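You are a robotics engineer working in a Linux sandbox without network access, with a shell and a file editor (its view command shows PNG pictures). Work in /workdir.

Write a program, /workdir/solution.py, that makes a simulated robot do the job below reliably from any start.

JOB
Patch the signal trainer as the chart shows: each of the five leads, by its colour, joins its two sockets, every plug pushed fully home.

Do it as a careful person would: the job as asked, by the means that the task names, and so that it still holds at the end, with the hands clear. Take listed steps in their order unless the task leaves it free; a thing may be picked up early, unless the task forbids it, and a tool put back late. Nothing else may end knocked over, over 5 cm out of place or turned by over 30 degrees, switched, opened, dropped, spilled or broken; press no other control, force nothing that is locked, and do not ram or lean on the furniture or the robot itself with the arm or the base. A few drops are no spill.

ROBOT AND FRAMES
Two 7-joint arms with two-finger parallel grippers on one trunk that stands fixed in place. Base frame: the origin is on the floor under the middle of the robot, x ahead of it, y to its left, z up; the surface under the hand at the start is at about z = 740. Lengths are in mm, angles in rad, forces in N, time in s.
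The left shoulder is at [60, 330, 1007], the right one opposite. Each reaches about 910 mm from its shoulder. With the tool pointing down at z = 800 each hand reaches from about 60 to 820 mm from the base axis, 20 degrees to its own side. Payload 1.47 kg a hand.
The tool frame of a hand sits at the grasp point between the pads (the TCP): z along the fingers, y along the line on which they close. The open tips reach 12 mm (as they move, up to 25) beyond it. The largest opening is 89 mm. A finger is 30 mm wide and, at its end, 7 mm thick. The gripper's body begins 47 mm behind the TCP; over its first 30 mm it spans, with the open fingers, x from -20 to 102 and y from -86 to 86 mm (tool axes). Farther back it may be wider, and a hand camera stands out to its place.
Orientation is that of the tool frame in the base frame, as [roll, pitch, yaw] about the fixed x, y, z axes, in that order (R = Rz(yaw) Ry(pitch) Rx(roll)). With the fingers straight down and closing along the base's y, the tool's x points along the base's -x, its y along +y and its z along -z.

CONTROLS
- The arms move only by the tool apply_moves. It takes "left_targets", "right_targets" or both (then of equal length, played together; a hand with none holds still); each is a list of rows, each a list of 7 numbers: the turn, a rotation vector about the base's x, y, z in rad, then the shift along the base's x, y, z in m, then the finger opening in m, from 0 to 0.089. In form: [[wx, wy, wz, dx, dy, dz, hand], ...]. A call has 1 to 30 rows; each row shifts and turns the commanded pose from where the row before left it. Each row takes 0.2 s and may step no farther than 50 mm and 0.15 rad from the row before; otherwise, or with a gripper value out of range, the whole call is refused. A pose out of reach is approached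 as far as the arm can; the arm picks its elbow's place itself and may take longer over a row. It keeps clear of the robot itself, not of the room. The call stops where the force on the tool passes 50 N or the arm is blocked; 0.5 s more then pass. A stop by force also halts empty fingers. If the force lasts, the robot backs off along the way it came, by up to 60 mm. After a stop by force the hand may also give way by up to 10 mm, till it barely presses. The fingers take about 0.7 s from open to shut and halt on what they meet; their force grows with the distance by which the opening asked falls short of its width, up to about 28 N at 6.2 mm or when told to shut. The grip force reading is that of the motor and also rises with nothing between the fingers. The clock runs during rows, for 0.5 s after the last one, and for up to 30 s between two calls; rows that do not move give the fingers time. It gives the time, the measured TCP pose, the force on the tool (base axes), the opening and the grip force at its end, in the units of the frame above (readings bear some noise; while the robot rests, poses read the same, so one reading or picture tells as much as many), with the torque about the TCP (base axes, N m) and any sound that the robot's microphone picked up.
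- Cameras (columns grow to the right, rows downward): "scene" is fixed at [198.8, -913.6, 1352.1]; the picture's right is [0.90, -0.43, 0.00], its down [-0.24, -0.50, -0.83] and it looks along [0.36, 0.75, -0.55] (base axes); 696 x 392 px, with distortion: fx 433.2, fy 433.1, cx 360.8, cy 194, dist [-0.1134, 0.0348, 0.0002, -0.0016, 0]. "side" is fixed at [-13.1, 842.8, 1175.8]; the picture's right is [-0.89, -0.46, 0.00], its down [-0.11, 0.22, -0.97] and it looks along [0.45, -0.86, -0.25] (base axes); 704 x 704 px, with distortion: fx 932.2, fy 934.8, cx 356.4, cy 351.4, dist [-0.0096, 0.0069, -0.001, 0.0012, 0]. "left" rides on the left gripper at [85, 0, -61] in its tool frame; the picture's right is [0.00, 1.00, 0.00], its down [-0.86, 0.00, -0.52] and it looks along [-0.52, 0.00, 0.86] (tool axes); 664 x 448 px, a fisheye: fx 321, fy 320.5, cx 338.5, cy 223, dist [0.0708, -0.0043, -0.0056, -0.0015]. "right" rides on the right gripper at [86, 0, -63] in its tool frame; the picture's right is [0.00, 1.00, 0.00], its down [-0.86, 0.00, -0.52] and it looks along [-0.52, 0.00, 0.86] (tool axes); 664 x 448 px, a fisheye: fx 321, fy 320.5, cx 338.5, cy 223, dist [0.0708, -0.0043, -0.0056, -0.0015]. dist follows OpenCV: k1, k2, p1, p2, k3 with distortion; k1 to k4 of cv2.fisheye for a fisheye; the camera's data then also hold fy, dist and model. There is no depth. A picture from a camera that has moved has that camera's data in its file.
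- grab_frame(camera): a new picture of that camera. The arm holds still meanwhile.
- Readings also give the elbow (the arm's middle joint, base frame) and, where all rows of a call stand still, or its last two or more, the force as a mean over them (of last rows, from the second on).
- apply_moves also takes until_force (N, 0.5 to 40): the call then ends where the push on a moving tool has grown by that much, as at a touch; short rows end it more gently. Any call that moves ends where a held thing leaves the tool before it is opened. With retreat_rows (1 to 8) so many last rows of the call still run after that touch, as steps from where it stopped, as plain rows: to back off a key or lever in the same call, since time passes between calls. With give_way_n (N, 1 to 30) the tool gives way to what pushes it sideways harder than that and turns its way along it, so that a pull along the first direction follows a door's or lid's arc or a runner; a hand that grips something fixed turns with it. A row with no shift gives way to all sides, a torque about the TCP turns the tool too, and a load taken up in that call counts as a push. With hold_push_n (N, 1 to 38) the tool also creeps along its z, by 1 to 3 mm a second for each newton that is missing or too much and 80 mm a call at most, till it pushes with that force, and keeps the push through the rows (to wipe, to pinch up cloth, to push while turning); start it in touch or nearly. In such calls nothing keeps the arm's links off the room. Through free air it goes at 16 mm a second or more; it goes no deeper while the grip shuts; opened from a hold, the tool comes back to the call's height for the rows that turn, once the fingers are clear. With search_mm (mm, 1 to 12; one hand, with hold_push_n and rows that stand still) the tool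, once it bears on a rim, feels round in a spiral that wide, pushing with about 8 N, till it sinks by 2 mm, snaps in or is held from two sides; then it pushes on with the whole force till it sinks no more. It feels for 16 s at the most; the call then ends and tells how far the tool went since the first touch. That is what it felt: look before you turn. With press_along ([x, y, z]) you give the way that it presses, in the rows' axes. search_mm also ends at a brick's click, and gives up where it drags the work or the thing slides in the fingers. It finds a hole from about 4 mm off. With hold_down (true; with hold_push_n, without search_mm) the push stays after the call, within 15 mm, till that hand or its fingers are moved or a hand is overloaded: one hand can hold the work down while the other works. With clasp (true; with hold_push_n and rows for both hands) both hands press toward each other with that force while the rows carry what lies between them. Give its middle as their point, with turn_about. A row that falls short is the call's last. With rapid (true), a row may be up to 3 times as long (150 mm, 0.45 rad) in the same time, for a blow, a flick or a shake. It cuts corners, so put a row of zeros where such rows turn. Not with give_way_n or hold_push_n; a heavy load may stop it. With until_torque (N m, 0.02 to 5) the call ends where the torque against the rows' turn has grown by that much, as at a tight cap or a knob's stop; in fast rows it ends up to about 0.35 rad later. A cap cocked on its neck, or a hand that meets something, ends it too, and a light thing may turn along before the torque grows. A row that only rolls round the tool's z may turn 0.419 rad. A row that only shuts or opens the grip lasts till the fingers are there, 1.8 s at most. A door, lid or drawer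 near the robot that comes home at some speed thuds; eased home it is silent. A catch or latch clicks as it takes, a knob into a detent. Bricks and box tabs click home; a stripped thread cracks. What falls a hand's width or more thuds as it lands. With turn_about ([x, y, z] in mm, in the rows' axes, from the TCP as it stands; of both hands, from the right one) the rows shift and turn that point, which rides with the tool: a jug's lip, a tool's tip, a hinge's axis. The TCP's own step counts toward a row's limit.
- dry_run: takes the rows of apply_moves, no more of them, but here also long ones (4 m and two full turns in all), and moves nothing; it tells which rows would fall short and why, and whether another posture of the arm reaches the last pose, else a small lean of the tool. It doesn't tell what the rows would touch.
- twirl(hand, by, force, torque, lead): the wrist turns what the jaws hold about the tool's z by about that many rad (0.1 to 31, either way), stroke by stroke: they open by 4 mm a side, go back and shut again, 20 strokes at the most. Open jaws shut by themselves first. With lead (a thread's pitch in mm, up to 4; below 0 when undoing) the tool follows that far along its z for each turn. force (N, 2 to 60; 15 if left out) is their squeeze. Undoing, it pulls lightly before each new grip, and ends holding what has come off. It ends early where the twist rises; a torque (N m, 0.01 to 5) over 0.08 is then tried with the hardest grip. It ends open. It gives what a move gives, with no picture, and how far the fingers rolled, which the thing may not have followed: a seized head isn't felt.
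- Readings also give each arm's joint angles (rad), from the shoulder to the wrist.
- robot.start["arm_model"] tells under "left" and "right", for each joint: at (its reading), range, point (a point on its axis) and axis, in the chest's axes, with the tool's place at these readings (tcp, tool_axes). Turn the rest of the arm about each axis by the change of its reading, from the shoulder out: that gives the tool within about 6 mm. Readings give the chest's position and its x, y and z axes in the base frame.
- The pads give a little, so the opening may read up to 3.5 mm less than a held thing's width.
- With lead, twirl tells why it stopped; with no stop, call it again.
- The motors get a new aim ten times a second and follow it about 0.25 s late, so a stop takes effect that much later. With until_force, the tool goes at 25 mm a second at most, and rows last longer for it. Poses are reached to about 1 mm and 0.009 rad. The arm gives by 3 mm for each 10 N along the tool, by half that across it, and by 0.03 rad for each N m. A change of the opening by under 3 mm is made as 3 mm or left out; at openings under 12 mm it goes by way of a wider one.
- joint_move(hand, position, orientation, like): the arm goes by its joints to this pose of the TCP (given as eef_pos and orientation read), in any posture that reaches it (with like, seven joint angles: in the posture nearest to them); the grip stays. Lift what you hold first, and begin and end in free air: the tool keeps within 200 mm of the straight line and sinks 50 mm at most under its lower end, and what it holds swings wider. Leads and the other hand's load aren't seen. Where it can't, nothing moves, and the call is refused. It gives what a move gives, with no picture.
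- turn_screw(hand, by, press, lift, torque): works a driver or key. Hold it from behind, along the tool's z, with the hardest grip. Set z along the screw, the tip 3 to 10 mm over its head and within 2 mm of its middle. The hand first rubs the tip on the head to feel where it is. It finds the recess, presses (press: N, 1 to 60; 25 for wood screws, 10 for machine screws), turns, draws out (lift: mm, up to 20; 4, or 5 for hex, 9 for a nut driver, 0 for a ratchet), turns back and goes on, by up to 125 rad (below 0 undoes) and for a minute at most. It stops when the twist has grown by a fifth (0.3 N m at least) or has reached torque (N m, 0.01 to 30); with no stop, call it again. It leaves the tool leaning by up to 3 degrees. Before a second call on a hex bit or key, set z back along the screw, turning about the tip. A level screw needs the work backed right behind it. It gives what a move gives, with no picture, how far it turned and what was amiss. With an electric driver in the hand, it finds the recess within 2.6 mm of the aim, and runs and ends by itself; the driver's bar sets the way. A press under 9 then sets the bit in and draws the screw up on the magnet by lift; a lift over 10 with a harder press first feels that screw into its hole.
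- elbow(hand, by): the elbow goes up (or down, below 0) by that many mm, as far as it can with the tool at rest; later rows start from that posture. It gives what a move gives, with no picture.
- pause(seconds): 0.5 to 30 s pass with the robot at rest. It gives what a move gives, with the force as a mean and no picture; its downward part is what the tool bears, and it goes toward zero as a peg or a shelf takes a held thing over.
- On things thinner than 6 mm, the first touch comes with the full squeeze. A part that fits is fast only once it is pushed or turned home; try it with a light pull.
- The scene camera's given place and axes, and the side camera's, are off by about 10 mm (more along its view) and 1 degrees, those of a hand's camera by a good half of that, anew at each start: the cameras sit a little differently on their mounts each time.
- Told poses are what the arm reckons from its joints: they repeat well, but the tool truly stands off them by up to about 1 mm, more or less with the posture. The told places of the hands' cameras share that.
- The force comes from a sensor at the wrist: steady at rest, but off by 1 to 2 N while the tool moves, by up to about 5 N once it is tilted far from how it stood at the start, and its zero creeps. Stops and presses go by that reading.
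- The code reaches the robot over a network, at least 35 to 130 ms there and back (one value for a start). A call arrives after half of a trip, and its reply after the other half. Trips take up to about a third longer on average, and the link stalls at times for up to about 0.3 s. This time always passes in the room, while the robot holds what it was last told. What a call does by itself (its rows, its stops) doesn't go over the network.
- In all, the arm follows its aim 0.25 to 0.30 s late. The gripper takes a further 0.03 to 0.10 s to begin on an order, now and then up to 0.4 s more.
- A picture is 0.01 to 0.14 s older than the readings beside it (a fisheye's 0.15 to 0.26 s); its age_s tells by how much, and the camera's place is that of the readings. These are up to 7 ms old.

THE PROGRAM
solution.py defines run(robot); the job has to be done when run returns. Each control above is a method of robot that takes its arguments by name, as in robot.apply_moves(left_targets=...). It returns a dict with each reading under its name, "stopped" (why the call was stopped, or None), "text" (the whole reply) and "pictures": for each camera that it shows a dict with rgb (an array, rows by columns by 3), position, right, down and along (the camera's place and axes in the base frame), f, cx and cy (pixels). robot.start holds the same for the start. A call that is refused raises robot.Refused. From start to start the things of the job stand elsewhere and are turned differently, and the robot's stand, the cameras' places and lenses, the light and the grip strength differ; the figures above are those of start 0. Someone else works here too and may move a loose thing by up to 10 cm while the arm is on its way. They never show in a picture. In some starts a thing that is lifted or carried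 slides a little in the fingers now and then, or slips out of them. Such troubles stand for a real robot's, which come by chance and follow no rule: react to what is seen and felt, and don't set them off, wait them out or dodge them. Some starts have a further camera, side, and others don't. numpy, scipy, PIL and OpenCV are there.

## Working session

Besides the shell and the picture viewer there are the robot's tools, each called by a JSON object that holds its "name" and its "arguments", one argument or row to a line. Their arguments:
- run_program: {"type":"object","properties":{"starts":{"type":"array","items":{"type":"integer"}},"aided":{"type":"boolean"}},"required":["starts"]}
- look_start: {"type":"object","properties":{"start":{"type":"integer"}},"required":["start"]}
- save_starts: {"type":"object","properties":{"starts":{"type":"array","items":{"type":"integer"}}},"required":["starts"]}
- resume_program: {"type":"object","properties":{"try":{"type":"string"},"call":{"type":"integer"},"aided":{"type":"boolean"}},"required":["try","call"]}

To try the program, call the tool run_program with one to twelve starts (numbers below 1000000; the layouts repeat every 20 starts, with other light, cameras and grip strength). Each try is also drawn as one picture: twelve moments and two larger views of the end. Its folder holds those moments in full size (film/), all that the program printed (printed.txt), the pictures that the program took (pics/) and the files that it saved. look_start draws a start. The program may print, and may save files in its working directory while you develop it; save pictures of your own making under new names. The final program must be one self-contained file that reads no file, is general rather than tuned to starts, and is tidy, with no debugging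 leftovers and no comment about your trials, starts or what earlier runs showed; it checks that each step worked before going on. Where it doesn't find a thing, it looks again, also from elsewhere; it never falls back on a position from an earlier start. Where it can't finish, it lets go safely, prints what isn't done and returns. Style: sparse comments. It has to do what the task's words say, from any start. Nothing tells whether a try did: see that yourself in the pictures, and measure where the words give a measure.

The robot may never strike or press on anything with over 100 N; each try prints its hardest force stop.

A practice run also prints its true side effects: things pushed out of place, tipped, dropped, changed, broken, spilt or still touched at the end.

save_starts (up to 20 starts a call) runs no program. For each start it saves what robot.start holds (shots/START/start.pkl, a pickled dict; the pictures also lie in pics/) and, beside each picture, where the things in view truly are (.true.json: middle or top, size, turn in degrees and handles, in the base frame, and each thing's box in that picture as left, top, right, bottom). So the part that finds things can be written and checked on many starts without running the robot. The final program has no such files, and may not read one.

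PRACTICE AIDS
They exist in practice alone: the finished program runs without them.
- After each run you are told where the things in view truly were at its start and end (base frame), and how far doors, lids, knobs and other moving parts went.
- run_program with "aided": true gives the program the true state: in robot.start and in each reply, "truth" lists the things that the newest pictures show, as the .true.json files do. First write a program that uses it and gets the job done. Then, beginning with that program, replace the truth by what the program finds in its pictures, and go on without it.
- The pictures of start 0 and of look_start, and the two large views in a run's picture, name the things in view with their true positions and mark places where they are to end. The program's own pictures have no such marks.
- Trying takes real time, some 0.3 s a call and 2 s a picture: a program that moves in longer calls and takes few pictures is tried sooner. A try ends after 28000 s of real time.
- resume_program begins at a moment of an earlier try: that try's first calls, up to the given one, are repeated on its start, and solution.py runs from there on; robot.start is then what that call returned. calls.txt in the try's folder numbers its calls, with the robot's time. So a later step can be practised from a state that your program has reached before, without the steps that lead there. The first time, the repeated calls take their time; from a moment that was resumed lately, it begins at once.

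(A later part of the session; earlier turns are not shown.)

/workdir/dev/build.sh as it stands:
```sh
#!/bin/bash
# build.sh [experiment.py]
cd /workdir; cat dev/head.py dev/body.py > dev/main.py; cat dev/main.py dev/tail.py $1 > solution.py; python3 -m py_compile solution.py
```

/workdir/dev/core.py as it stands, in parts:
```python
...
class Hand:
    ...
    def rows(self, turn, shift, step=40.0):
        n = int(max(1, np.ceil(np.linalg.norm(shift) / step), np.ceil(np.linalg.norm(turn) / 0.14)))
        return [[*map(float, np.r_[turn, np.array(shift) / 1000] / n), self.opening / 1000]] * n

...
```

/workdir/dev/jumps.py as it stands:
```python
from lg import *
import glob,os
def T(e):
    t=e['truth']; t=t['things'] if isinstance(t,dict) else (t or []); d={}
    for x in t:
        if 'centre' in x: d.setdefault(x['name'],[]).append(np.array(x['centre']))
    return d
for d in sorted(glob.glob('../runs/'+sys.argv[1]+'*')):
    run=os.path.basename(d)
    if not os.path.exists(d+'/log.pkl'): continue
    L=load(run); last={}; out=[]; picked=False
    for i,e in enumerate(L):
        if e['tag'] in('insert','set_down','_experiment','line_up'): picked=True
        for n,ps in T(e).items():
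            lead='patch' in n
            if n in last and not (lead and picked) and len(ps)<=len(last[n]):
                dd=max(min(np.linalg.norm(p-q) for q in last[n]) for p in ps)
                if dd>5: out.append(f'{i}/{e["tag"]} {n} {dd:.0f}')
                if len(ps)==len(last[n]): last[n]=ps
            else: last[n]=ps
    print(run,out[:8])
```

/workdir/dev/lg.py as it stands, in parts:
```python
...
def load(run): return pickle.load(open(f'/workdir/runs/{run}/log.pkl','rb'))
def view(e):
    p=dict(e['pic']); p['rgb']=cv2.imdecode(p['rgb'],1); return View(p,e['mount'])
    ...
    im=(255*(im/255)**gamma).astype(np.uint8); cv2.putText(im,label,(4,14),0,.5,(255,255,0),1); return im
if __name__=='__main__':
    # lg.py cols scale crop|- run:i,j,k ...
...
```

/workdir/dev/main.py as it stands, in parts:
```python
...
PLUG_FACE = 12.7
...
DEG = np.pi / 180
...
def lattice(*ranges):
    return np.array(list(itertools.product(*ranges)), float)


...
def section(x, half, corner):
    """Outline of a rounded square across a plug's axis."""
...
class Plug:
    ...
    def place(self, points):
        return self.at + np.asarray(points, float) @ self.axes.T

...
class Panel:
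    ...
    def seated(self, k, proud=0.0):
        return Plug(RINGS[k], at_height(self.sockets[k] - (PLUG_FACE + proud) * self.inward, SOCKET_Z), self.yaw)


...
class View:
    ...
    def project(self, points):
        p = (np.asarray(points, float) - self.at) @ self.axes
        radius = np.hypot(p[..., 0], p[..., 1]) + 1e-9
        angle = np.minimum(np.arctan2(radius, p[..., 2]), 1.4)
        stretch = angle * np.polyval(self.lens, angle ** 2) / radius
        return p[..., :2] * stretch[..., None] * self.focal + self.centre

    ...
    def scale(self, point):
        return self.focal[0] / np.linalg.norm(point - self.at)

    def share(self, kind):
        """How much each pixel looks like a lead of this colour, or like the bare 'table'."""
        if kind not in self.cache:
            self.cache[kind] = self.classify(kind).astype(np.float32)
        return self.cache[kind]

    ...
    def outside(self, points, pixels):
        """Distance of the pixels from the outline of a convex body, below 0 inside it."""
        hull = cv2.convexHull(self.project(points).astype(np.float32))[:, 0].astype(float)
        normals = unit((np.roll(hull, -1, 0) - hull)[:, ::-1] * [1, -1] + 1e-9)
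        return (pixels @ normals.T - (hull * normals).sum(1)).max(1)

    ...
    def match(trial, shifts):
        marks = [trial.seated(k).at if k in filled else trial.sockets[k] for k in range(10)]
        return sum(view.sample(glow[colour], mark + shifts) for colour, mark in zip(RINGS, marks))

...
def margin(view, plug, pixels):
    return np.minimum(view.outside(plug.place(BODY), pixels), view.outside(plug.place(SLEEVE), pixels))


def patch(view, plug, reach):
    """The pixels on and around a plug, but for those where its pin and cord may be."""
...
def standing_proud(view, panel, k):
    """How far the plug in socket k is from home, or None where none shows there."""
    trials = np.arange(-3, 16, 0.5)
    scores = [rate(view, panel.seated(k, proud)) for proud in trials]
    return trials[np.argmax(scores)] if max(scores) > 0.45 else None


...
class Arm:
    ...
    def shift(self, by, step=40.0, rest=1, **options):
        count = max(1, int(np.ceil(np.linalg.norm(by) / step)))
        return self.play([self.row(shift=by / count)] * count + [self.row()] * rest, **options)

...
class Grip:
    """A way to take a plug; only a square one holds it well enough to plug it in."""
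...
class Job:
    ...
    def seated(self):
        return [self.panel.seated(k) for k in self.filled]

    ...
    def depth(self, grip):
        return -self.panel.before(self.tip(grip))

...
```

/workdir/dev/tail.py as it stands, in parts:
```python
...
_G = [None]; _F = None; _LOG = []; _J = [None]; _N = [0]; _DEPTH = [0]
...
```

```bash
cd /workdir/dev && python3 - <<'E'
import pickle
L=pickle.load(open('/workdir/runs/015_start219/log.pkl','rb'))
for i in (11,12,16,17,18,19,20,23,24,28,61,62):
    e=L[i]; print(i,e['tag'],e['panel'])
    for t in e['truth']:
        if 'red patch plug' in str(t.get('name')) or 'trainer' in str(t.get('name')): print('   ',{k:v for k,v in t.items() if k not in('box','boxes')})
E
```

```text
11 secure (array([ 578.96704529, -202.49546365,  786.1998376 ]), np.float64(0.1272991620715114))
    {'name': 'red patch plug', 'centre': [510.0, 16.0, 747.0], 'size': [14.0, 14.0, 56.0], 'yaw': -16.0, 'tilt': 90, 'foot_top_z': [740.0, 754.0]}
    {'name': 'red patch plug', 'centre': [576.0, -256.0, 786.0], 'size': [14.0, 14.0, 56.0], 'yaw': 137.0, 'tilt': 90, 'foot_top_z': [779.0, 793.0]}
    {'name': 'signal trainer', 'centre': [634.0, -196.0, 795.0], 'size': [440.0, 110.0, 111.0], 'yaw': -83.0, 'tilt': 0, 'foot_top_z': [740.0, 851.0]}
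12 survey (array([ 578.50697174, -202.4217406 ,  786.1998376 ]), np.float64(0.1271233020298014))
    {'name': 'red patch plug', 'centre': [510.0, 16.0, 747.0], 'size': [14.0, 14.0, 56.0], 'yaw': -16.0, 'tilt': 90, 'foot_top_z': [740.0, 754.0]}
    {'name': 'red patch plug', 'centre': [576.0, -256.0, 786.0], 'size': [14.0, 14.0, 56.0], 'yaw': 137.0, 'tilt': 90, 'foot_top_z': [779.0, 793.0]}
    {'name': 'signal trainer', 'centre': [634.0, -196.0, 795.0], 'size': [440.0, 110.0, 111.0], 'yaw': -83.0, 'tilt': 0, 'foot_top_z': [740.0, 851.0]}
16 line_up (array([ 578.44934431, -202.84606655,  786.1998376 ]), np.float64(0.128171874293947))
    {'name': 'red patch plug', 'centre': [510.0, -52.0, 786.0], 'size': [14.0, 14.0, 56.0], 'yaw': 54.0, 'tilt': 90, 'foot_top_z': [779.0, 793.0]}
    {'name': 'red patch plug', 'centre': [576.0, -256.0, 786.0], 'size': [14.0, 14.0, 56.0], 'yaw': 143.0, 'tilt': 90, 'foot_top_z': [779.0, 793.0]}
17 line_up (array([ 580.46894109, -203.80212516,  786.1998376 ]), np.float64(0.12394289152546262))
    {'name': 'red patch plug', 'centre': [528.0, -51.0, 786.0], 'size': [14.0, 14.0, 56.0], 'yaw': 111.0, 'tilt': 90, 'foot_top_z': [779.0, 793.0]}
    {'name': 'red patch plug', 'centre': [576.0, -256.0, 786.0], 'size': [14.0, 14.0, 56.0], 'yaw': 144.0, 'tilt': 90, 'foot_top_z': [779.0, 793.0]}
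18 secure (array([ 580.34405561, -203.53647814,  786.1998376 ]), np.float64(0.12145631467925445))
    {'name': 'red patch plug', 'centre': [546.0, -48.0, 786.0], 'size': [14.0, 14.0, 56.0], 'yaw': -173.0, 'tilt': 89, 'foot_top_z': [779.0, 794.0]}
    {'name': 'red patch plug', 'centre': [576.0, -256.0, 786.0], 'size': [14.0, 14.0, 56.0], 'yaw': 148.0, 'tilt': 90, 'foot_top_z': [779.0, 793.0]}
    {'name': 'signal trainer', 'centre': [634.0, -196.0, 795.0], 'size': [440.0, 110.0, 111.0], 'yaw': -83.0, 'tilt': 0, 'foot_top_z': [740.0, 851.0]}
19 survey (array([ 579.72494039, -203.14855034,  786.1998376 ]), np.float64(0.12618648311495909))
    {'name': 'red patch plug', 'centre': [546.0, -48.0, 786.0], 'size': [14.0, 14.0, 56.0], 'yaw': -173.0, 'tilt': 89, 'foot_top_z': [779.0, 794.0]}
    {'name': 'red patch plug', 'centre': [576.0, -256.0, 786.0], 'size': [14.0, 14.0, 56.0], 'yaw': 148.0, 'tilt': 90, 'foot_top_z': [779.0, 793.0]}
    {'name': 'signal trainer', 'centre': [634.0, -196.0, 795.0], 'size': [440.0, 110.0, 111.0], 'yaw': -83.0, 'tilt': 0, 'foot_top_z': [740.0, 851.0]}
20 aim (array([ 579.2300481 , -203.54204071,  786.1998376 ]), np.float64(0.1277823036060025))
    {'name': 'red patch plug', 'centre': [546.0, -48.0, 786.0], 'size': [14.0, 14.0, 56.0], 'yaw': -173.0, 'tilt': 89, 'foot_top_z': [779.0, 794.0]}
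    {'name': 'red patch plug', 'centre': [576.0, -256.0, 786.0], 'size': [14.0, 14.0, 56.0], 'yaw': 148.0, 'tilt': 90, 'foot_top_z': [779.0, 793.0]}
    {'name': 'signal trainer', 'centre': [634.0, -196.0, 795.0], 'size': [440.0, 110.0, 111.0], 'yaw': -83.0, 'tilt': 0, 'foot_top_z': [740.0, 851.0]}
23 secure (array([ 578.94752476, -202.21982554,  786.1998376 ]), np.float64(0.12716384748491594))
    {'name': 'red patch plug', 'centre': [546.0, -48.0, 786.0], 'size': [14.0, 14.0, 56.0], 'yaw': 39.0, 'tilt': 90, 'foot_top_z': [779.0, 793.0]}
    {'name': 'red patch plug', 'centre': [576.0, -256.0, 786.0], 'size': [14.0, 14.0, 56.0], 'yaw': 150.0, 'tilt': 90, 'foot_top_z': [779.0, 793.0]}
    {'name': 'signal trainer', 'centre': [634.0, -196.0, 795.0], 'size': [440.0, 110.0, 111.0], 'yaw': -83.0, 'tilt': 0, 'foot_top_z': [740.0, 851.0]}
24 survey (array([ 579.01779044, -202.32423295,  786.1998376 ]), np.float64(0.12709220546404548))
    {'name': 'red patch plug', 'centre': [546.0, -48.0, 786.0], 'size': [14.0, 14.0, 56.0], 'yaw': 39.0, 'tilt': 90, 'foot_top_z': [779.0, 793.0]}
    {'name': 'red patch plug', 'centre': [576.0, -256.0, 786.0], 'size': [14.0, 14.0, 56.0], 'yaw': 150.0, 'tilt': 90, 'foot_top_z': [779.0, 793.0]}
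    {'name': 'signal trainer', 'centre': [634.0, -196.0, 795.0], 'size': [440.0, 110.0, 111.0], 'yaw': -83.0, 'tilt': 0, 'foot_top_z': [740.0, 851.0]}
28 line_up (array([ 561.99697195, -175.60114734,  786.1998376 ]), np.float64(0.010337067692670131))
    {'name': 'red patch plug', 'centre': [546.0, -18.0, 786.0], 'size': [14.0, 14.0, 56.0], 'yaw': -97.0, 'tilt': 90, 'foot_top_z': [778.0, 794.0]}
    {'name': 'red patch plug', 'centre': [553.0, -228.0, 786.0], 'size': [14.0, 14.0, 56.0], 'yaw': 98.0, 'tilt': 90, 'foot_top_z': [779.0, 793.0]}
    {'name': 'signal trainer', 'centre': [618.0, -174.0, 795.0], 'size': [440.0, 110.0, 111.0], 'yaw': -89.0, 'tilt': 0, 'foot_top_z': [740.0, 851.0]}
61 inspect (array([ 562.9762802 , -174.12068322,  786.1998376 ]), np.float64(0.010568070294585015))
    {'name': 'red patch plug', 'centre': [547.0, -17.0, 786.0], 'size': [14.0, 14.0, 56.0], 'yaw': -77.0, 'tilt': 90, 'foot_top_z': [778.0, 793.0]}
    {'name': 'red patch plug', 'centre': [553.0, -228.0, 786.0], 'size': [14.0, 14.0, 56.0], 'yaw': 95.0, 'tilt': 90, 'foot_top_z': [778.0, 794.0]}
    {'name': 'signal trainer', 'centre': [618.0, -174.0, 795.0], 'size': [440.0, 110.0, 111.0], 'yaw': -89.0, 'tilt': 0, 'foot_top_z': [740.0, 851.0]}
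62 inspect (array([ 562.42356473, -174.09624542,  786.1998376 ]), np.float64(0.010212214825192554))
    {'name': 'red patch plug', 'centre': [547.0, -17.0, 786.0], 'size': [14.0, 14.0, 56.0], 'yaw': -77.0, 'tilt': 90, 'foot_top_z': [778.0, 793.0]}
    {'name': 'red patch plug', 'centre': [553.0, -228.0, 786.0], 'size': [14.0, 14.0, 56.0], 'yaw': 95.0, 'tilt': 90, 'foot_top_z': [778.0, 794.0]}
    {'name': 'signal trainer', 'centre': [618.0, -174.0, 795.0], 'size': [440.0, 110.0, 111.0], 'yaw': -89.0, 'tilt': 0, 'foot_top_z': [740.0, 851.0]}
```

```bash
cd /workdir/dev && awk '/#120 /,/#150 /' ../runs/015_start219/log.txt | cut -c1-260; python3 jumps.py 015; python3 lg.py 2 3 220,110,450,290 015_start219:16,17,18,61
```

```text
   #120 t197 r n8 [ 455.1 -218.5 1040. ] F [-0.9  0.2  0.2] w 24.5 J [-0.8  1.  -3. ]  
   #121 PIC 24 survey
   < track_panel = [1, 2, 5, 6, 9, 10, 11, 3] [ 578.9 -202.6  786.2] 7.20  
 < survey = None [white[304.8 -25.5 747. ]@95/0.97, white[ 332.3 -400.   747. ]@-85/0.96, green[ 426.3 -406.6  747. ]@-91/0.95, green[429.4 -35.5 747. ]@90/0.95, blue[519.9 -69.3 747. ]@64/0.91, yellow[372.6 -44.5 747. ]@90/0.88, yellow[ 372.4 -415.7  747. ]@-
 < choose = [blue[519.9 -69.3 747. ]@64/0.91, 2]  
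 > patch_one  blue[519.9 -69.3 747. ]@64/0.91 2
   > aim  blue[519.9 -69.3 747. ]@64/0.91
     < plan = Grip(sq=False,turn=0,lean=20,w=22,z=770.2,held=None)  
     #122 t201 r n13 [473.3 -48.9 884.8] F [ 0.3  0.4 -0.6] w 21.2 J [-0.4  1.1 -3. ]  
     #123 PIC 25 aim
     < plan = Grip(sq=False,turn=0,lean=20,w=22,z=770.2,held=None)  
   < aim = [blue[519.8 -69.4 747. ]@64/0.97, Grip(sq=False,turn=0,lean=20,w=22,z=770.2,held=None)]  
   > take  Grip(sq=False,turn=0,lean=20,w=22,z=770.2,held=None)
     #124 t202 r n3 [474.6 -49.6 885.2] F [ 0.1  0.2 -0.4] w 21.2 J [-0.4  1.1 -3. ]  
     #125 t207 r n4 [505.4 -64.9 784.4] F [-0.2  0.4 -0.3] w 21.6 J [-0.2  0.9 -2.8] {'until_force': 6} 
     #126 t208 r n1 [506.7 -65.7 785.8] F [-0.1  0.3 -0.3] w 21.6 J [-0.2  0.9 -2.8]  
     #127 t210 r n8 [512.1 -67.4 770.2] F [-0.1  0.2 -0.3] w 21.6 J [-0.2  0.8 -2.8] {'until_force': 2.5} 
     #128 t212 r n3 [511.7 -67.5 770.2] F [-0.8 -0.2 -0.2] w 15.6 J [-0.2  0.8 -2.8]  
   < take = True Grip(sq=False,turn=0,lean=20,w=22,z=770.2,held=[-1.8  0.  24. ]) 
   #129 t213 r n2 [491.9 -57.9 830.5] F [-0.5 -0.8 -1.4] w 15.6 J [-0.3  1.  -2.9]  
   #130 t214 r n2 [496.5 -91.  884.6] F [ 0.1  0.3 -1.6] w 15.6 J [-0.6  1.3 -3.1]  
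   > set_down  Grip(sq=False,turn=0,lean=20,w=22,z=770.2,held=[-1.8  0.  24. ])
     < free_spot = blue[479.8 -21.4 747. ]@34/0.00  
     #131 t216 r n9 [480.9 -30.2 882.3] F [  3.3 -12.1  -5.3] w 15.6 J [-0.4  1.1 -2.7]  
     #132 t218 r n3 [479.8 -27.5 882.3] F [  4.3 -16.1  -7.1] w 15.6 J [-0.4  1.1 -2.7]  
     #133 t219 r n3 [479.7 -25.9 883.1] F [  5.4 -20.2  -9.1] w 15.6 J [-0.4  1.1 -2.7]  
     #134 t221 r n30 [481.  -25.5 865.2] F [ 1.4 -6.2 -1.8] w 15.6 J [-0.4  1.1 -2.7] {'until_force': 2.5} stopped in row 8 (right hand): the force on the tool changed by as much as was asked; the commanded pose now lies on the row's line, as far along as the 
   < set_down = None  
   #135 t224 r n3 [481.5 -27.2 865.4] F [ 0.  -0.7 -0.3] w 24.5 J [-0.3  1.1 -2.7]  heard: thud
   #136 t224 r n1 [480.1 -25.6 883.7] F [ 1.2 -5.6 -3.1] w 25.2 J [-0.4  1.1 -2.7]  
 < patch_one = None  
 > survey 
   #137 t227 r n9 [ 453.5 -213.3 1042.5] F [-0.7 -0.4 -0.1] w 24.5 J [-1.3  1.7 -2.7]  
   #138 t228 r n3 [ 455.1 -218.6 1040.2] F [-0.6  0.1 -0.2] w 24.5 J [-1.3  1.7 -2.7]  
   #139 PIC 26 survey
   #140 t231 r n0 [ 455.2 -218.4 1040.2] F [-0.6 -0.1 -0.4] w 24.5 J [-0.1  0.4 -3. ] {'hand': 'right'} 
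   < track_panel = [2, 3, 6, 9, 10, 11, 4] [ 562.  -175.6  786.2] 0.59  
 < survey = None [white[305.4 -26.6 747. ]@94/0.96, green[ 426.5 -406.9  747. ]@-91/0.95, green[429.7 -36.1 747. ]@89/0.94, white[ 332.5 -400.2  747. ]@-85/0.94, yellow[372.8 -45.1 747. ]@89/0.87, yellow[ 372.5 -415.8  747. ]@-90/0.86, blue[488.8 -23.4 747. ]@
 < choose = [blue[488.8 -23.4 747. ]@58/0.74, 2]  
 > patch_one  blue[488.8 -23.4 747. ]@58/0.74 2
   > aim  blue[488.8 -23.4 747. ]@58/0.74
     < plan = Grip(sq=True,turn=0,lean=0,w=24,z=769.9,held=None)  
     #141 t235 r n11 [484.9 -30.5 884.9] F [ 0.1  0.1 -0.5] w 24.5 J [-0.5  1.3 -3.1]  
     #142 PIC 27 aim
     < plan = Grip(sq=True,turn=0,lean=0,w=24,z=769.9,held=None)  
   < aim = [blue[487.1 -24.4 747. ]@52/0.83, Grip(sq=True,turn=0,lean=0,w=24,z=769.9,held=None)]  
   > take  Grip(sq=True,turn=0,lean=0,w=24,z=769.9,held=None)
     #143 t236 r n3 [481.9 -30.7 885.8] F [-0.5  0.1 -0. ] w 24.5 J [-0.5  1.3 -3. ]  
     #144 t241 r n4 [481.6 -30.5 785.4] F [-0.4  0.1  0.6] w 24.5 J [-0.3  1.1 -2.9] {'until_force': 6} 
     #145 t242 r n1 [482.9 -31.1 786.6] F [-0.2  0.   0.2] w 24.5 J [-0.3  1.1 -2.9]  
     #146 t244 r n8 [482.4 -29.9 770. ] F [-0.1  0.4  1.4] w 24.5 J [-0.3  1.  -2.8] {'until_force': 2.5} 
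     #147 t246 r n3 [482.7 -30.3 769.7] F [-0.1  0.1  0.9] w 15.1 J [-0.3  1.  -2.8]  
   < take = True Grip(sq=True,turn=0,lean=0,w=24,z=769.9,held=[-7.2  0.  22.4]) 
   #148 t247 r n2 [482.3 -31.2 829.8] F [-0.3 -0.3 -0.3] w 14.8 J [-0.4  1.2 -2.9]  
   #149 t248 r n2 [482.4 -63.4 884.9] F [-0.1  0.2 -0.4] w 14.8 J [-0.6  1.3 -3. ]  
   > insert  Grip(sq=True,turn=0,lean=0,w=24,z=769.9,held=[-7.2  0.  22.4]) 2
     > line_up  Grip(sq=True,turn=0,lean=0,w=24,z=769.9,held=[-7.2  0.  22.4]) 2
       #150 t250 r n9 [502.8 -54.  885.3] F [-0.1  0.2 -0.4] w 14.8 J [-0.4  1.1 -2.2]  
015_start200 []
015_start203 []
015_start207 ['8/survey red patch lead 77', '8/survey red patch plug 75']
015_start213 []
015_start216 []
015_start219 ['26/survey signal trainer 27']
```

View /workdir/view/a.png

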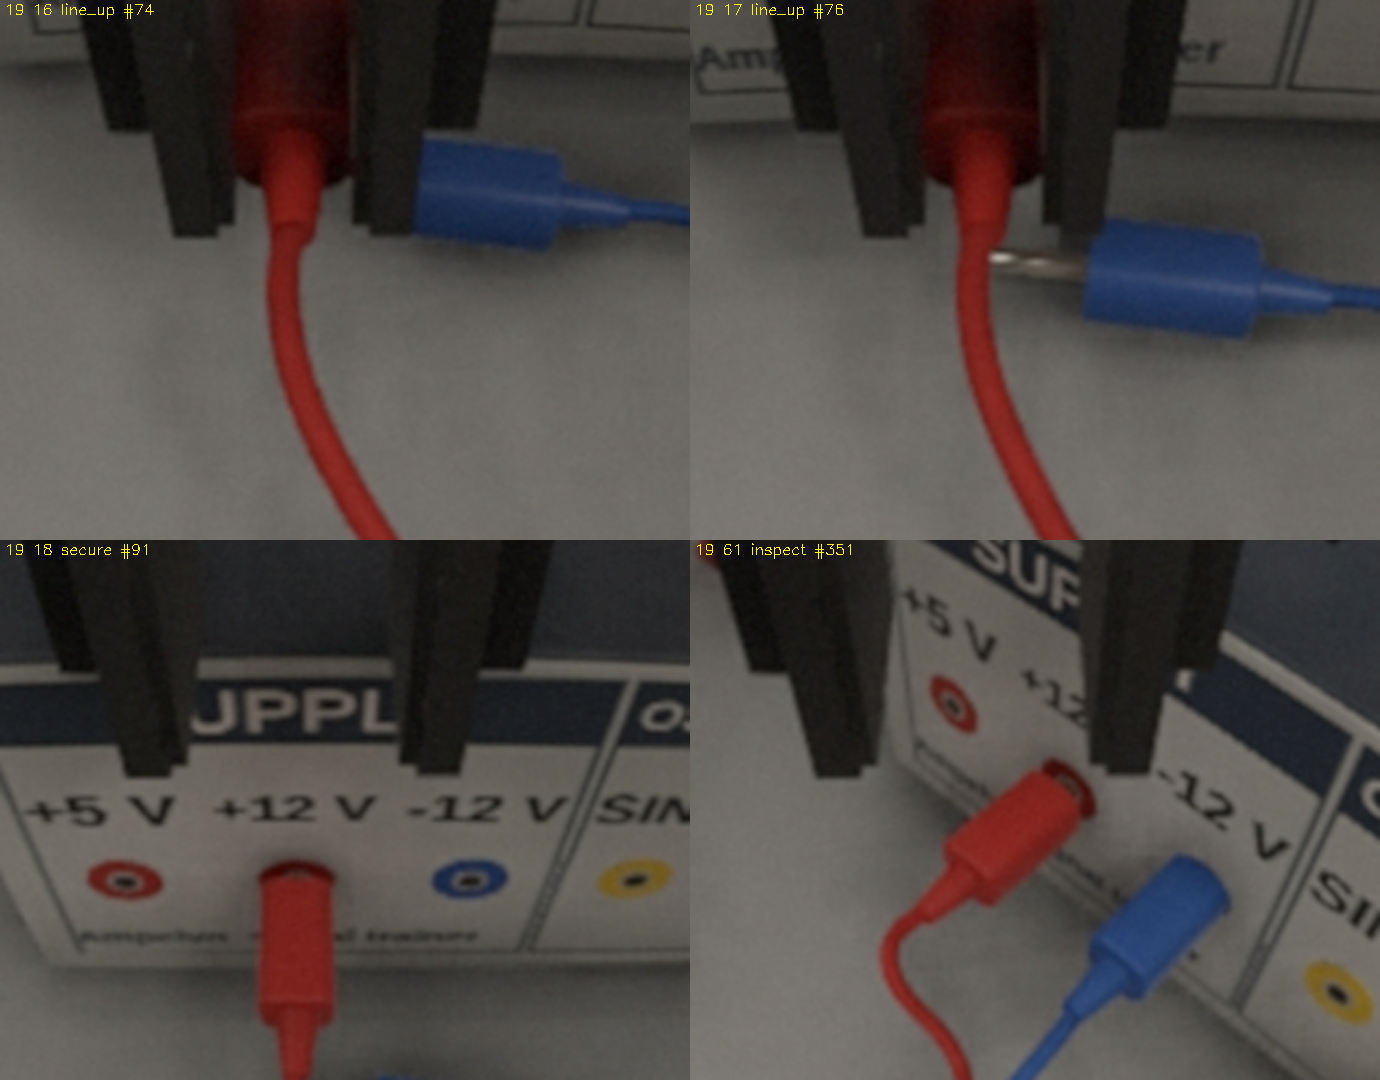

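```bash
cd /workdir/dev && python3 lg.py 2 1.3 60,20,600,400 015_start219:19,24,25,26; ls ../runs/015_start219/film
```

```text
00_0s.png
01_30s.png
02_62s.png
03_86s.png
04_114s.png
05_143s.png
06_190s.png
07_236s.png
08_298s.png
09_372s.png
10_488s.png
11_583s.png
```

View /workdir/view/a.png

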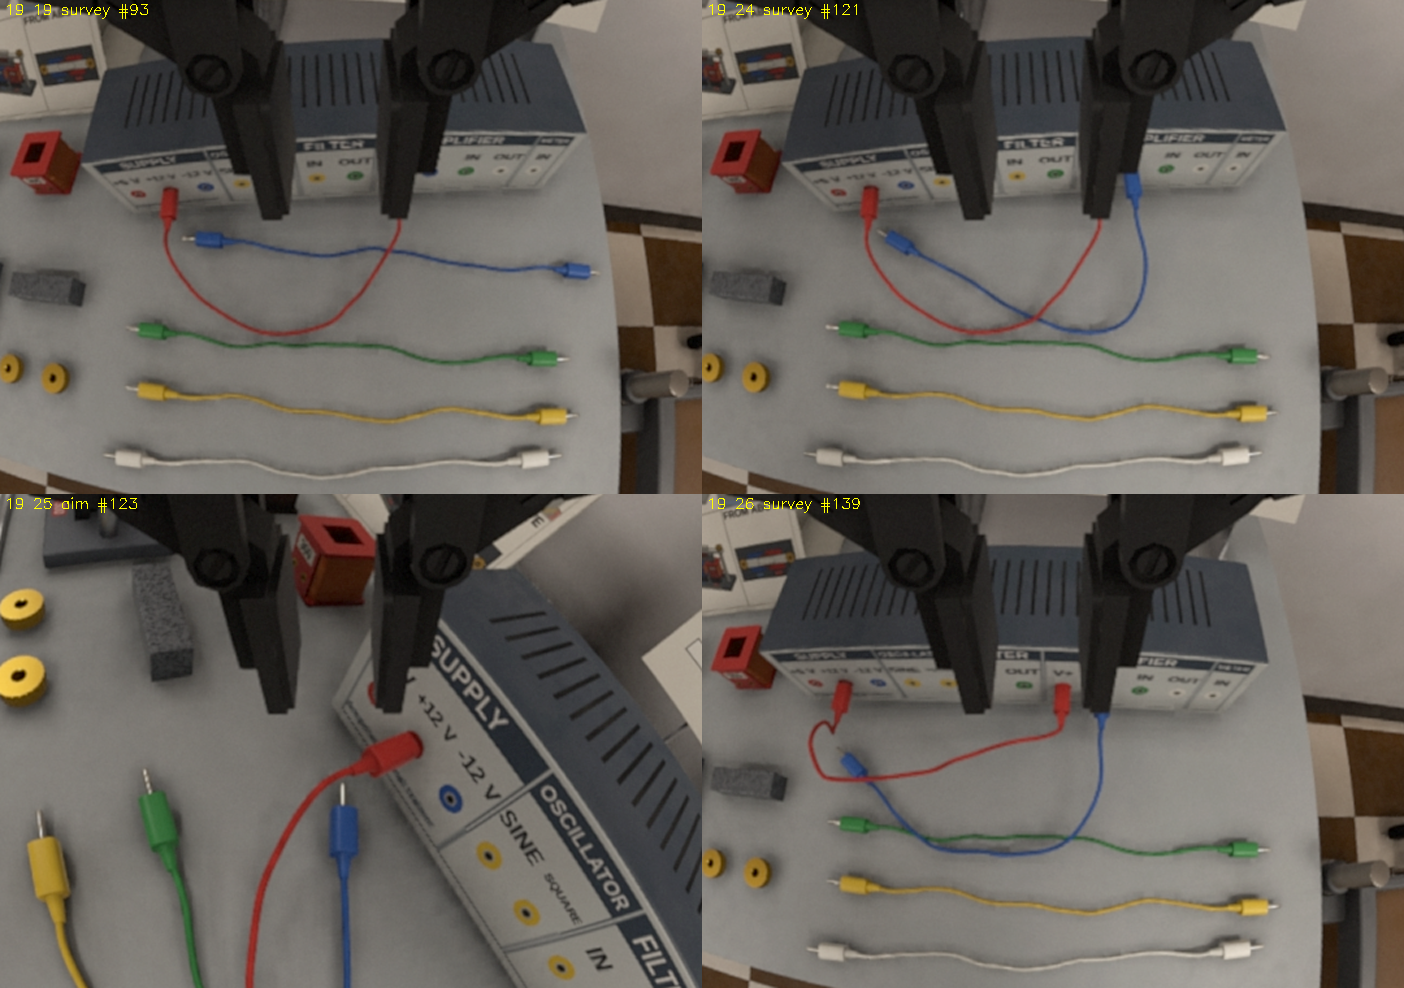

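```bash
cd /workdir/dev && cat > push.py <<'E'
import sys,re,glob,numpy as np
for d in sorted(glob.glob(f'/workdir/runs/{sys.argv[1]}_*')):
    print('==',d); inp=False; carry=[]; state=None
    for l in open(d+'/log.txt'):
        l=l.strip()
        m=re.search(r'track_panel = .*\] \[(.*?)\] (-?[\d.]+)',l)
        if m: mid=np.array(m[1].split(),float); yaw=np.radians(float(m[2]))
        m=re.match(r'> (line_up|insert).*held=\[(.*?)\]\) (\d+)',l)
        if m: held=np.array(m[2].split(),float); k=int(m[3])
        m=re.match(r'#\d+ t.*?\[(.*?)\] F \[(.*?)\] w ([\d.]+) J \[(.*?)\]',l)
        if l.startswith('> push_home'): inp=True; rows=[]
        if l.startswith('< take = True'): state='carry'
        if l.startswith('> enter') or l.startswith('< patch_one') or l.startswith('> push_home'): state=None
        if m:
            at=np.array(m[1].split(),float); F=np.array(m[2].split(),float)
            if state=='carry' and np.linalg.norm(F)>2.5: carry.append(l.split()[0]+f':{np.linalg.norm(F):.0f}')
            if inp:
                i=np.array([np.cos(yaw),np.sin(yaw),0]); s=np.array([-i[1],i[0],0])
                rows.append(f"{(at-mid)@i-held[0]+29:.1f}({-F@i:.0f},{F@s:.0f},{F[2]:.0f}){'*' if 'snap' in l else ''}"); J=m[4]
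        if l.startswith('< push_home'): inp=False; print(k,'J',J,' '.join(rows))
    print('carry',carry)
E
python3 push.py 015
```

```text
== /workdir/runs/015_start200
8 J  1.9 -1.7 -2.6 12.2(12,2,4) 14.2(13,1,3) 16.4(13,1,3)* 16.2(0,1,-3)
2 J  0.1  0.3 -2.8 11.2(12,-2,4) 11.9(15,-1,5) 12.4(18,-2,7) 12.8(20,-2,6) 16.9(16,-1,3)* 16.8(5,1,-2)
7 J -1.1  1.3 -2.6 12.4(12,0,4) 13.2(15,-1,5) 15.7(12,-0,3) 17.3(12,0,3)* 17.2(5,1,-0)
1 J -0.1  0.6 -2.6 11.3(14,-2,4) 11.9(17,-4,5) 13.3(19,-3,4) 13.7(21,-3,5) 16.0(19,-2,5) 18.1(19,-2,3)* 18.0(6,1,-1)
9 J -1.1  1.1 -2.9 11.7(15,1,6) 12.2(16,2,5) 13.3(20,1,7) 13.8(23,1,8) 16.1(20,1,5) 18.1(20,1,5)* 17.9(5,0,-1)
6 J -2.   1.9  2.5 12.9(10,1,4) 15.0(10,1,4)* 16.4(10,1,2) 16.5(16,2,4) 16.5(3,-1,-1)
5 J  2.2 -1.9 -2.5 11.7(14,-2,5) 12.1(16,-1,4) 12.9(19,-1,5) 15.1(17,-2,4) 17.4(18,-2,3)* 17.2(3,1,-3)
4 J  1.3 -1.2  2.6 12.6(13,1,5) 14.1(14,1,5) 16.0(14,1,4)* 15.9(3,1,-2)
11 J  1.9 -1.9 -2.9 11.9(15,2,6) 12.9(18,2,5) 13.5(21,1,7) 17.2(16,1,4)* 17.1(3,-0,-1)
10 J -0.7  0.5  3.  11.7(12,0,5) 12.6(15,1,6) 16.4(11,-0,3)* 16.6(16,1,5) 16.5(3,-1,-1)
carry []
== /workdir/runs/015_start203
7 J -0.4  0.5 -2.9 11.9(13,0,5) 12.6(16,0,6) 16.3(12,0,4)* 16.1(2,1,-2)
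1 J -0.2  0.9 -2.4 12.6(11,-4,4) 13.1(16,-5,6) 13.3(17,-5,5) 14.2(19,-5,5) 17.4(17,-3,5)* 17.2(3,-0,-1)
8 J -0.7  0.9 -2.8 12.9(15,-1,5) 15.1(11,-1,3)* 15.0(3,-1,-0)
2 J -0.4  1.2 -2.4 11.4(15,-3,4) 11.8(17,-4,5) 12.9(21,-4,5) 15.9(16,-2,3)* 15.8(3,0,-1)
9 J -0.5  0.6 -3.  13.4(12,0,6) 14.9(12,0,5)* 14.8(2,-1,0)
6 J  0.4 -0.3  3.  11.9(12,0,4) 13.0(15,0,4) 15.7(13,0,3)* 15.5(3,0,-1)
5 J  0.2  0.  -3.1 12.4(11,-1,5) 15.1(11,-0,4) 16.0(11,-1,3)* 16.0(4,-0,0)
4 J  0.7 -0.6  3.  11.0(11,-1,5) 11.7(14,-1,6) 12.0(17,-1,7) 12.4(19,-1,6) 16.7(15,-1,5)* 16.5(3,0,-0)
11 J  2.2 -1.9 -2.8 12.9(14,1,4) 15.6(11,1,2)* 15.4(-0,0,-3)
10 J -0.2  0.1  3.  12.0(14,1,6) 12.8(17,2,6) 15.0(16,1,6) 16.1(17,1,5)* 16.0(4,-1,-0)
carry []
== /workdir/runs/015_start207
7 J  1.9 -1.8 -2.7 13.4(8,0,2) 14.9(7,-0,0) 16.9(8,1,1)* 17.0(11,1,2) 16.9(3,-0,-1)
1 J  1.3 -1.1  2.8 12.6(10,-0,4) 16.0(7,-0,3)* 17.1(10,0,4) 17.2(15,-0,5) 17.1(2,1,-2)
8 J  1.8 -1.7 -2.7 11.8(15,-0,4) 12.9(18,1,5) 15.3(16,0,4) 17.0(17,-0,4)* 16.9(3,2,-2)
2 J -1.7  1.8  2.6 12.9(10,0,4) 14.6(10,0,2) 16.2(11,0,2)* 16.1(3,-1,-1)
9 J  1.7 -1.6 -2.7 11.2(11,1,3) 12.3(16,1,4) 13.2(19,1,6) 13.6(23,1,5) 17.2(17,1,4)* 17.0(1,-2,-2)
6 J -0.3  0.2  3.1 11.7(12,-1,4) 12.3(15,-0,5) 13.0(18,-0,6) 13.5(21,0,8) 17.2(16,-0,4)* 17.1(4,-1,-2)
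5 J  2.1 -2.1 -2.7 11.3(14,1,7) 11.7(17,0,8) 15.3(14,1,6)* 15.2(2,2,-3)
4 J -2.1  2.2  2.7 14.0(9,0,3) 16.0(8,1,3) 17.5(8,1,1)* 18.3(11,0,2) 18.2(3,-1,-1)
11 J  1.7 -1.8 -3.  14.2(8,2,1) 15.7(8,2,1) 17.3(10,1,2)* 17.4(16,2,4) 17.3(1,-1,-2)
10 J -0.9  0.6  3.  12.1(10,1,4) 12.9(13,2,5) 13.4(15,2,5) 14.2(19,1,6) 17.4(16,0,4)* 17.3(6,-1,-0)
carry []
== /workdir/runs/015_start213
7 J -0.2  0.3 -2.9 12.3(10,-2,3) 14.4(10,-2,3) 16.3(10,-2,2)* 16.4(15,-3,4) 16.4(5,-1,-0)
1 J -0.1  0.7 -2.3 13.5(9,-4,4) 13.7(11,-4,5) 14.2(13,-4,5) 15.1(16,-4,4) 15.7(18,-4,5) 18.9(14,-2,3)* 18.8(5,1,-2)
8 J -0.8  0.9 -2.6 10.8(14,-2,6) 11.3(17,-1,6) 11.8(20,-1,7) 12.6(22,-2,8) 16.6(17,-1,4)* 16.4(3,0,-2)
2 J -0.5  1.2 -2.1 11.0(13,-3,4) 11.4(16,-5,5) 12.3(18,-4,4) 12.8(20,-4,5) 16.0(16,-2,3)* 16.2(5,2,-1)
9 J  2.  -1.9 -2.5 12.1(12,-1,5) 13.6(14,-2,6) 14.6(14,-1,4) 16.6(14,-1,4)* 16.5(3,1,-1)
6 J -0.   0.3 -2.8 12.0(11,-1,5) 12.7(14,-2,6) 15.1(14,-1,6) 16.7(13,-1,5)* 16.6(5,0,0)
5 J -0.1  0.4 -2.7 11.2(10,-2,4) 11.5(13,-2,6) 12.4(16,-3,7) 15.7(12,-1,3)* 15.6(4,-0,-0)
4 J  2.6 -2.1 -2.3 14.3(8,-2,3) 15.6(8,-2,2)* 16.7(10,-2,2) 16.8(14,-3,4) 16.7(3,-0,-2)
11 J  1.9 -1.8 -2.6 12.4(13,-1,4) 13.0(16,-2,5) 14.2(17,-1,4) 16.9(15,-1,3) 18.1(16,-1,2)* 18.0(5,0,-3)
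10 J -2.1  1.9  2.4 12.3(11,2,4) 14.8(9,2,3) 16.0(10,2,2)* 17.0(13,2,3) 16.9(3,-0,-1)
carry []
== /workdir/runs/015_start216
8 J -0.8  0.7 -2.9 9.7(10,0,4) 11.0(15,1,6) 11.7(19,0,7) 11.8(21,0,7) 15.5(16,1,5)* 15.6(5,-0,1)
2 J -0.7  1.1 -2.4 11.8(13,-1,4) 12.4(16,-1,6) 16.0(13,-0,3)* 15.9(-0,2,-2)
7 J -0.6  0.6 -3.  12.5(10,0,4) 13.9(12,-0,4) 15.7(11,-0,3) 17.1(13,-0,4)* 17.0(2,0,-2)
1 J -0.6  1.2 -2.3 10.9(13,-3,3) 11.5(16,-4,4) 15.0(13,-2,2)* 14.9(4,-0,-1)
9 J -0.9  0.8 -3.  11.8(13,0,5) 12.6(15,1,7) 15.4(13,1,6)* 15.3(3,0,1)
6 J -2.3  1.8  2.5 12.0(15,2,6) 12.4(17,1,5) 13.2(21,2,6) 16.8(14,-1,3)* 16.9(2,-1,-1)
5 J  2.2 -2.  -2.5 11.8(14,-2,5) 12.2(17,-2,5) 12.8(20,-1,5) 16.8(16,-1,4)* 16.6(2,0,-2)
4 J  0.5 -0.6  3.  10.7(12,-1,5) 11.3(15,-1,6) 11.8(17,-0,7) 12.4(19,-1,7) 16.4(16,0,5)* 16.2(2,0,-2)
11 J  1.9 -1.7 -2.8 12.9(10,1,1) 13.9(14,2,2) 17.5(10,2,1)* 18.0(14,2,2) 17.9(3,1,-1)
10 J -2.7  2.1  2.4 11.1(8,0,2) 12.0(10,1,4) 15.2(9,1,3)* 16.3(11,2,4) 16.2(3,-1,1)
carry []
== /workdir/runs/015_start219
7 J -0.4  0.5 -2.9 12.2(12,-1,5) 14.5(10,-1,4) 16.3(10,-1,2)* 16.6(13,-1,4) 16.4(4,-0,-0)
1 J  2.8 -2.  -2.2 9.6(15,-4,5) 10.7(19,-5,6) 10.8(22,-5,6) 11.8(24,-4,6) 12.0(27,-4,5) 11.8(6,2,-2)
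8 J -0.6  0.8 -2.9 12.8(13,-1,6) 15.2(12,0,5)* 15.1(4,0,1)
2 J -0.3  0.9 -2.2 9.5(15,-4,4) 10.3(18,-5,4) 10.8(19,-4,4) 15.1(15,-1,1)* 15.1(5,1,-3)
9 J -0.4  0.4 -2.9 12.2(10,-0,5) 14.2(11,-1,5) 15.2(11,-1,3) 16.6(13,0,4)* 16.5(5,1,-0)
6 J -2.4  2.6 -3.1 11.6(12,-1,5) 12.5(15,-0,6) 13.3(18,-1,7) 16.5(13,-1,4)* 16.4(4,1,0)
5 J -2.2  2.5 -3.1 12.5(12,-3,5) 13.1(14,-2,4) 13.6(16,-2,5) 17.7(13,-2,4)* 17.6(4,-1,-0)
4 J -0.5  1.  -2.3 11.2(12,-3,6) 11.9(16,-3,7) 12.4(18,-2,6) 12.9(21,-3,7) 16.8(17,-2,5)* 16.7(3,3,-3)
11 J  1.9 -1.8 -2.5 11.7(15,-2,6) 12.4(18,-2,7) 13.2(22,-2,8) 17.1(16,-1,4)* 16.9(3,1,-1)
10 J -2.2  2.2  2.7 12.0(13,1,7) 12.6(17,2,8) 13.3(20,2,9) 13.8(22,1,8) 17.9(17,1,6)* 17.7(5,-0,-0)
carry ['#131:14', '#132:18', '#133:23', '#134:7', '#136:7']
```

```bash
cd /workdir/dev && sed -n 78,84p ../runs/015_start219/calls.txt | cut -c1-200; cat > e3.py <<'E'

def _experiment(j):
    arm = j.arm; arm.opening = 0
    j.panel = Panel([580.3, -203.5, 786.2], 6.96 * DEG)
    grip = Grip(j.panel.seated(1)); grip.held = np.array([-7.6, 0, 19.7]); _G[0] = grip
    inward, unloaded = j.panel.inward, np.array([-0.4, -0.3, -0.4])
    step = 2 * inward
    for _ in range(16):
        load = arm.force - unloaded
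        push = -load @ inward
        step = 2 * inward + np.clip((load + push * inward) * 0.35, -1.5, 1.5)
        arm.shift(step, step=3)
        load = arm.force - unloaded
        print(f'{j.depth(grip):.1f}', (-load @ inward).round(1), (load @ j.panel.left).round(1), load[2].round(1), arm.snapped)
        if arm.snapped or -load @ inward > 32: break
E
./build.sh dev/e3.py
```

```text
78 131.6 s apply_moves
79 132.6 s apply_moves
80 134.8 s apply_moves
81 137.4 s apply_moves
82 139.1 s apply_moves
83 140.2 s apply_moves
84 141.4 s apply_moves
```

{"name": "resume_program", "arguments": {
  "try": "015_start219",
  "call": 81
}}

```text
start 219: the program ran to its end; ended at 149 s after 11 calls; force stops 0; side effects: red patch a is still touched; picture: runs/016_start219/film.png
truly, at the start (base frame, mm): red patch lead middle [511.0, -122.0, 743.0]; red patch plug middle [516.0, 66.0, 747.0], turned -5.0 degrees; red patch plug middle [505.0, -310.0, 747.0], turned 178.0 degrees; blue patch lead middle [520.0, -265.0, 743.0]; blue patch plug middle [525.0, -77.0, 747.0], turned -173.0 degrees; blue patch plug middle [516.0, -453.0, 747.0], turned -10.0 degrees; yellow patch lead middle [373.0, -230.0, 743.0]; yellow patch plug middle [373.0, -42.0, 747.0], turned -19.0 degrees; yellow patch plug middle [373.0, -418.0, 747.0], turned -165.0 degrees; green patch lead middle [428.0, -221.0, 743.0]; green patch plug middle [430.0, -33.0, 747.0], turned 179.0 degrees; green patch plug middle [427.0, -409.0, 747.0], turned 5.0 degrees; white patch lead middle [320.0, -213.0, 743.0]; white patch plug middle [306.0, -26.0, 747.0], turned 9.0 degrees; white patch plug middle [334.0, -401.0, 747.0], turned 178.0 degrees; iron yoke middle [459.0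, 100.0, 753.0], turned -90.0 degrees
truly, at the end (base frame, mm): red patch lead middle [479.0, -161.0, 765.0]; red patch plug middle [553.0, -46.0, 786.0], turned -160.0 degrees; red patch plug middle [578.0, -255.0, 786.0], turned 148.0 degrees; blue patch lead middle [520.0, -265.0, 743.0]; blue patch plug middle [525.0, -77.0, 747.0], turned 168.0 degrees; blue patch plug middle [516.0, -453.0, 747.0], turned -9.0 degrees; yellow patch lead middle [373.0, -230.0, 743.0]; yellow patch plug middle [373.0, -42.0, 747.0], turned -19.0 degrees; yellow patch plug middle [373.0, -418.0, 747.0], turned -165.0 degrees; green patch lead middle [428.0, -221.0, 743.0]; green patch plug middle [430.0, -33.0, 747.0], turned 176.0 degrees; green patch plug middle [427.0, -409.0, 747.0], turned 7.0 degrees; white patch lead middle [320.0, -213.0, 743.0]; white patch plug middle [306.0, -26.0, 747.0], turned 9.0 degrees; white patch plug middle [334.0, -401.0, 747.0], turned 178.0 degrees; signal trainer middle [636.0, -195.0, 795.0], turned -83.0 degrees
8.8 5.1 -1.3 1.7 False
8.8 7.8 -0.8 1.2 False
8.7 12.1 -2.4 2.9 False
8.9 15.4 -2.3 2.5 False
8.9 18.9 -1.9 1.6 False
9.2 21.1 -1.4 2.4 False
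9.2 24.5 -2.0 1.6 False
11.2 21.5 0.8 -1.3 False
13.1 22.3 1.0 -1.2 False
16.6 20.5 1.5 -0.6 False
18.3 21.5 0.3 0.5 True
0 [0, 0, 0, 0, 0]
```

```bash
cd /workdir/dev && ./build.sh && cat > pr.py <<'E'
from lg import *
import glob,os,collections
RING=section(0,10,10)
def proud2(view,panel,k):
    trials=np.arange(-4,16,0.5); scores=[]
    ring=panel.seated(k).place(RING+[PLUG_FACE,0,0])
    for proud in trials:
        plug=panel.seated(k,proud); pixels=patch(view,plug,3.5)
        pixels=pixels[view.outside(ring,pixels)>0]
        seen,distance=view.share(plug.colour)[pixels[:,1],pixels[:,0]],margin(view,plug,pixels)
        inner,outer=seen[distance<-.5],seen[distance>.5]
        scores.append(inner.mean()-outer.mean() if min(len(inner),len(outer))>10 else 0)
    return trials[np.argmax(scores)],max(scores)
REAR=lattice(np.arange(-24,0),np.arange(-10,10.1,1),[0])
def proud3(view,panel,k):
    home=panel.seated(k); scale=view.scale(home.at)
    zone=home.place(np.vstack([section(2,10,4),section(-38,10,4)]))
    o=view.project(zone); low,high=np.maximum(o.min(0),0).astype(int),np.minimum(o.max(0),view.rgb.shape[1::-1]).astype(int)
    pixels=np.mgrid[low[0]:high[0],low[1]:high[1]].reshape(2,-1).T
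    ring=home.place(RING+[PLUG_FACE,0,0])
    pixels=pixels[(view.outside(zone,pixels)<0)&(view.outside(ring,pixels)>0)]
    seen=view.share(home.colour)[pixels[:,1],pixels[:,0]]
    trials=np.arange(-4,16,0.5); scores=[]
    for proud in trials:
        m=np.clip(0.5-margin(view,panel.seated(k,proud),pixels)/2,0,1)
        scores.append(np.corrcoef(m,seen)[0,1] if seen.std()>0 else 0)
    return trials[np.argmax(scores)],max(scores)
def cases(pat):
    for d in sorted(glob.glob(f'/workdir/runs/{pat}_*')):
        run=os.path.basename(d); L=load(run); prev=set(); g=iter([(1,2),(4,5,6),(7,8,9),(10,11)]*9)
        for i,e in enumerate(L):
            ks=[]
            if e['tag']=='secure': ks=sorted(e['filled']-prev)
            if e['tag']=='inspect': ks=[k for k in next(g) if k in e['filled']]
            prev=e['filled']
            if ks and i+1<len(L): yield run,i,e,ks,Panel(*L[i+1]['panel'])
if __name__=='__main__':
  R=collections.defaultdict(list)
  for run,i,e,ks,panel in cases(sys.argv[1]):
    v=view(e)
    for k in ks:
        a=standing_proud(v,panel,k); b=proud2(v,panel,k); c=proud3(v,panel,k)
        R[e['tag'],k>=10].append((a if a is not None else 99,*b,*c))
        if abs(b[0])>1.5 or abs(c[0])>1.5: print(run,i,e['tag'],k,a,np.round(b,2).tolist(),np.round(c,2).tolist())
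  for key,r in R.items():
    r=np.array(r); print(key,len(r),'mean',r.mean(0).round(2).tolist(),'sd',r.std(0).round(2).tolist(),'min',r.min(0).round(2).tolist())
E
python3 pr.py 015
```

```text
015_start200 59 inspect 4 2.0 [1.5, 0.96] [2.0, 0.88]
015_start203 57 secure 10 1.5 [2.0, 0.96] [2.0, 0.85]
015_start203 59 inspect 4 0.5 [1.5, 0.94] [2.0, 0.87]
015_start203 60 inspect 8 0.5 [2.0, 0.97] [2.0, 0.89]
015_start203 60 inspect 9 0.5 [1.5, 0.99] [2.0, 0.89]
015_start203 61 inspect 10 1.5 [2.5, 0.95] [2.0, 0.84]
015_start203 61 inspect 11 1.0 [2.0, 0.93] [2.5, 0.84]
015_start207 52 secure 11 0.0 [3.0, 0.84] [0.5, 0.8]
015_start207 59 inspect 5 0.0 [1.5, 0.93] [2.0, 0.86]
015_start213 63 inspect 11 2.0 [2.0, 0.97] [2.0, 0.86]
015_start216 59 secure 10 0.5 [2.0, 0.95] [1.5, 0.86]
015_start216 63 inspect 11 1.0 [2.0, 0.93] [1.5, 0.85]
015_start219 18 secure 1 0.0 [3.5, 0.94] [3.5, 0.89]
015_start219 61 inspect 1 0.0 [4.5, 0.97] [4.5, 0.92]
('secure', False) 48 mean [-0.29, 0.15, 0.97, 0.39, 0.87] sd [0.39, 0.82, 0.02, 0.75, 0.03] min [-1.0, -1.0, 0.91, -0.5, 0.78]
('secure', True) 12 mean [0.38, 1.29, 0.94, 1.04, 0.85] sd [0.58, 0.8, 0.04, 0.52, 0.02] min [-0.5, 0.0, 0.84, 0.5, 0.8]
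('inspect', False) 48 mean [0.09, 0.71, 0.97, 0.94, 0.87] sd [0.53, 0.82, 0.02, 0.81, 0.02] min [-1.0, -1.0, 0.93, -0.5, 0.8]
('inspect', True) 12 mean [0.62, 1.21, 0.95, 1.17, 0.84] sd [0.65, 0.75, 0.02, 0.75, 0.01] min [0.0, 0.0, 0.91, 0.0, 0.81]
```

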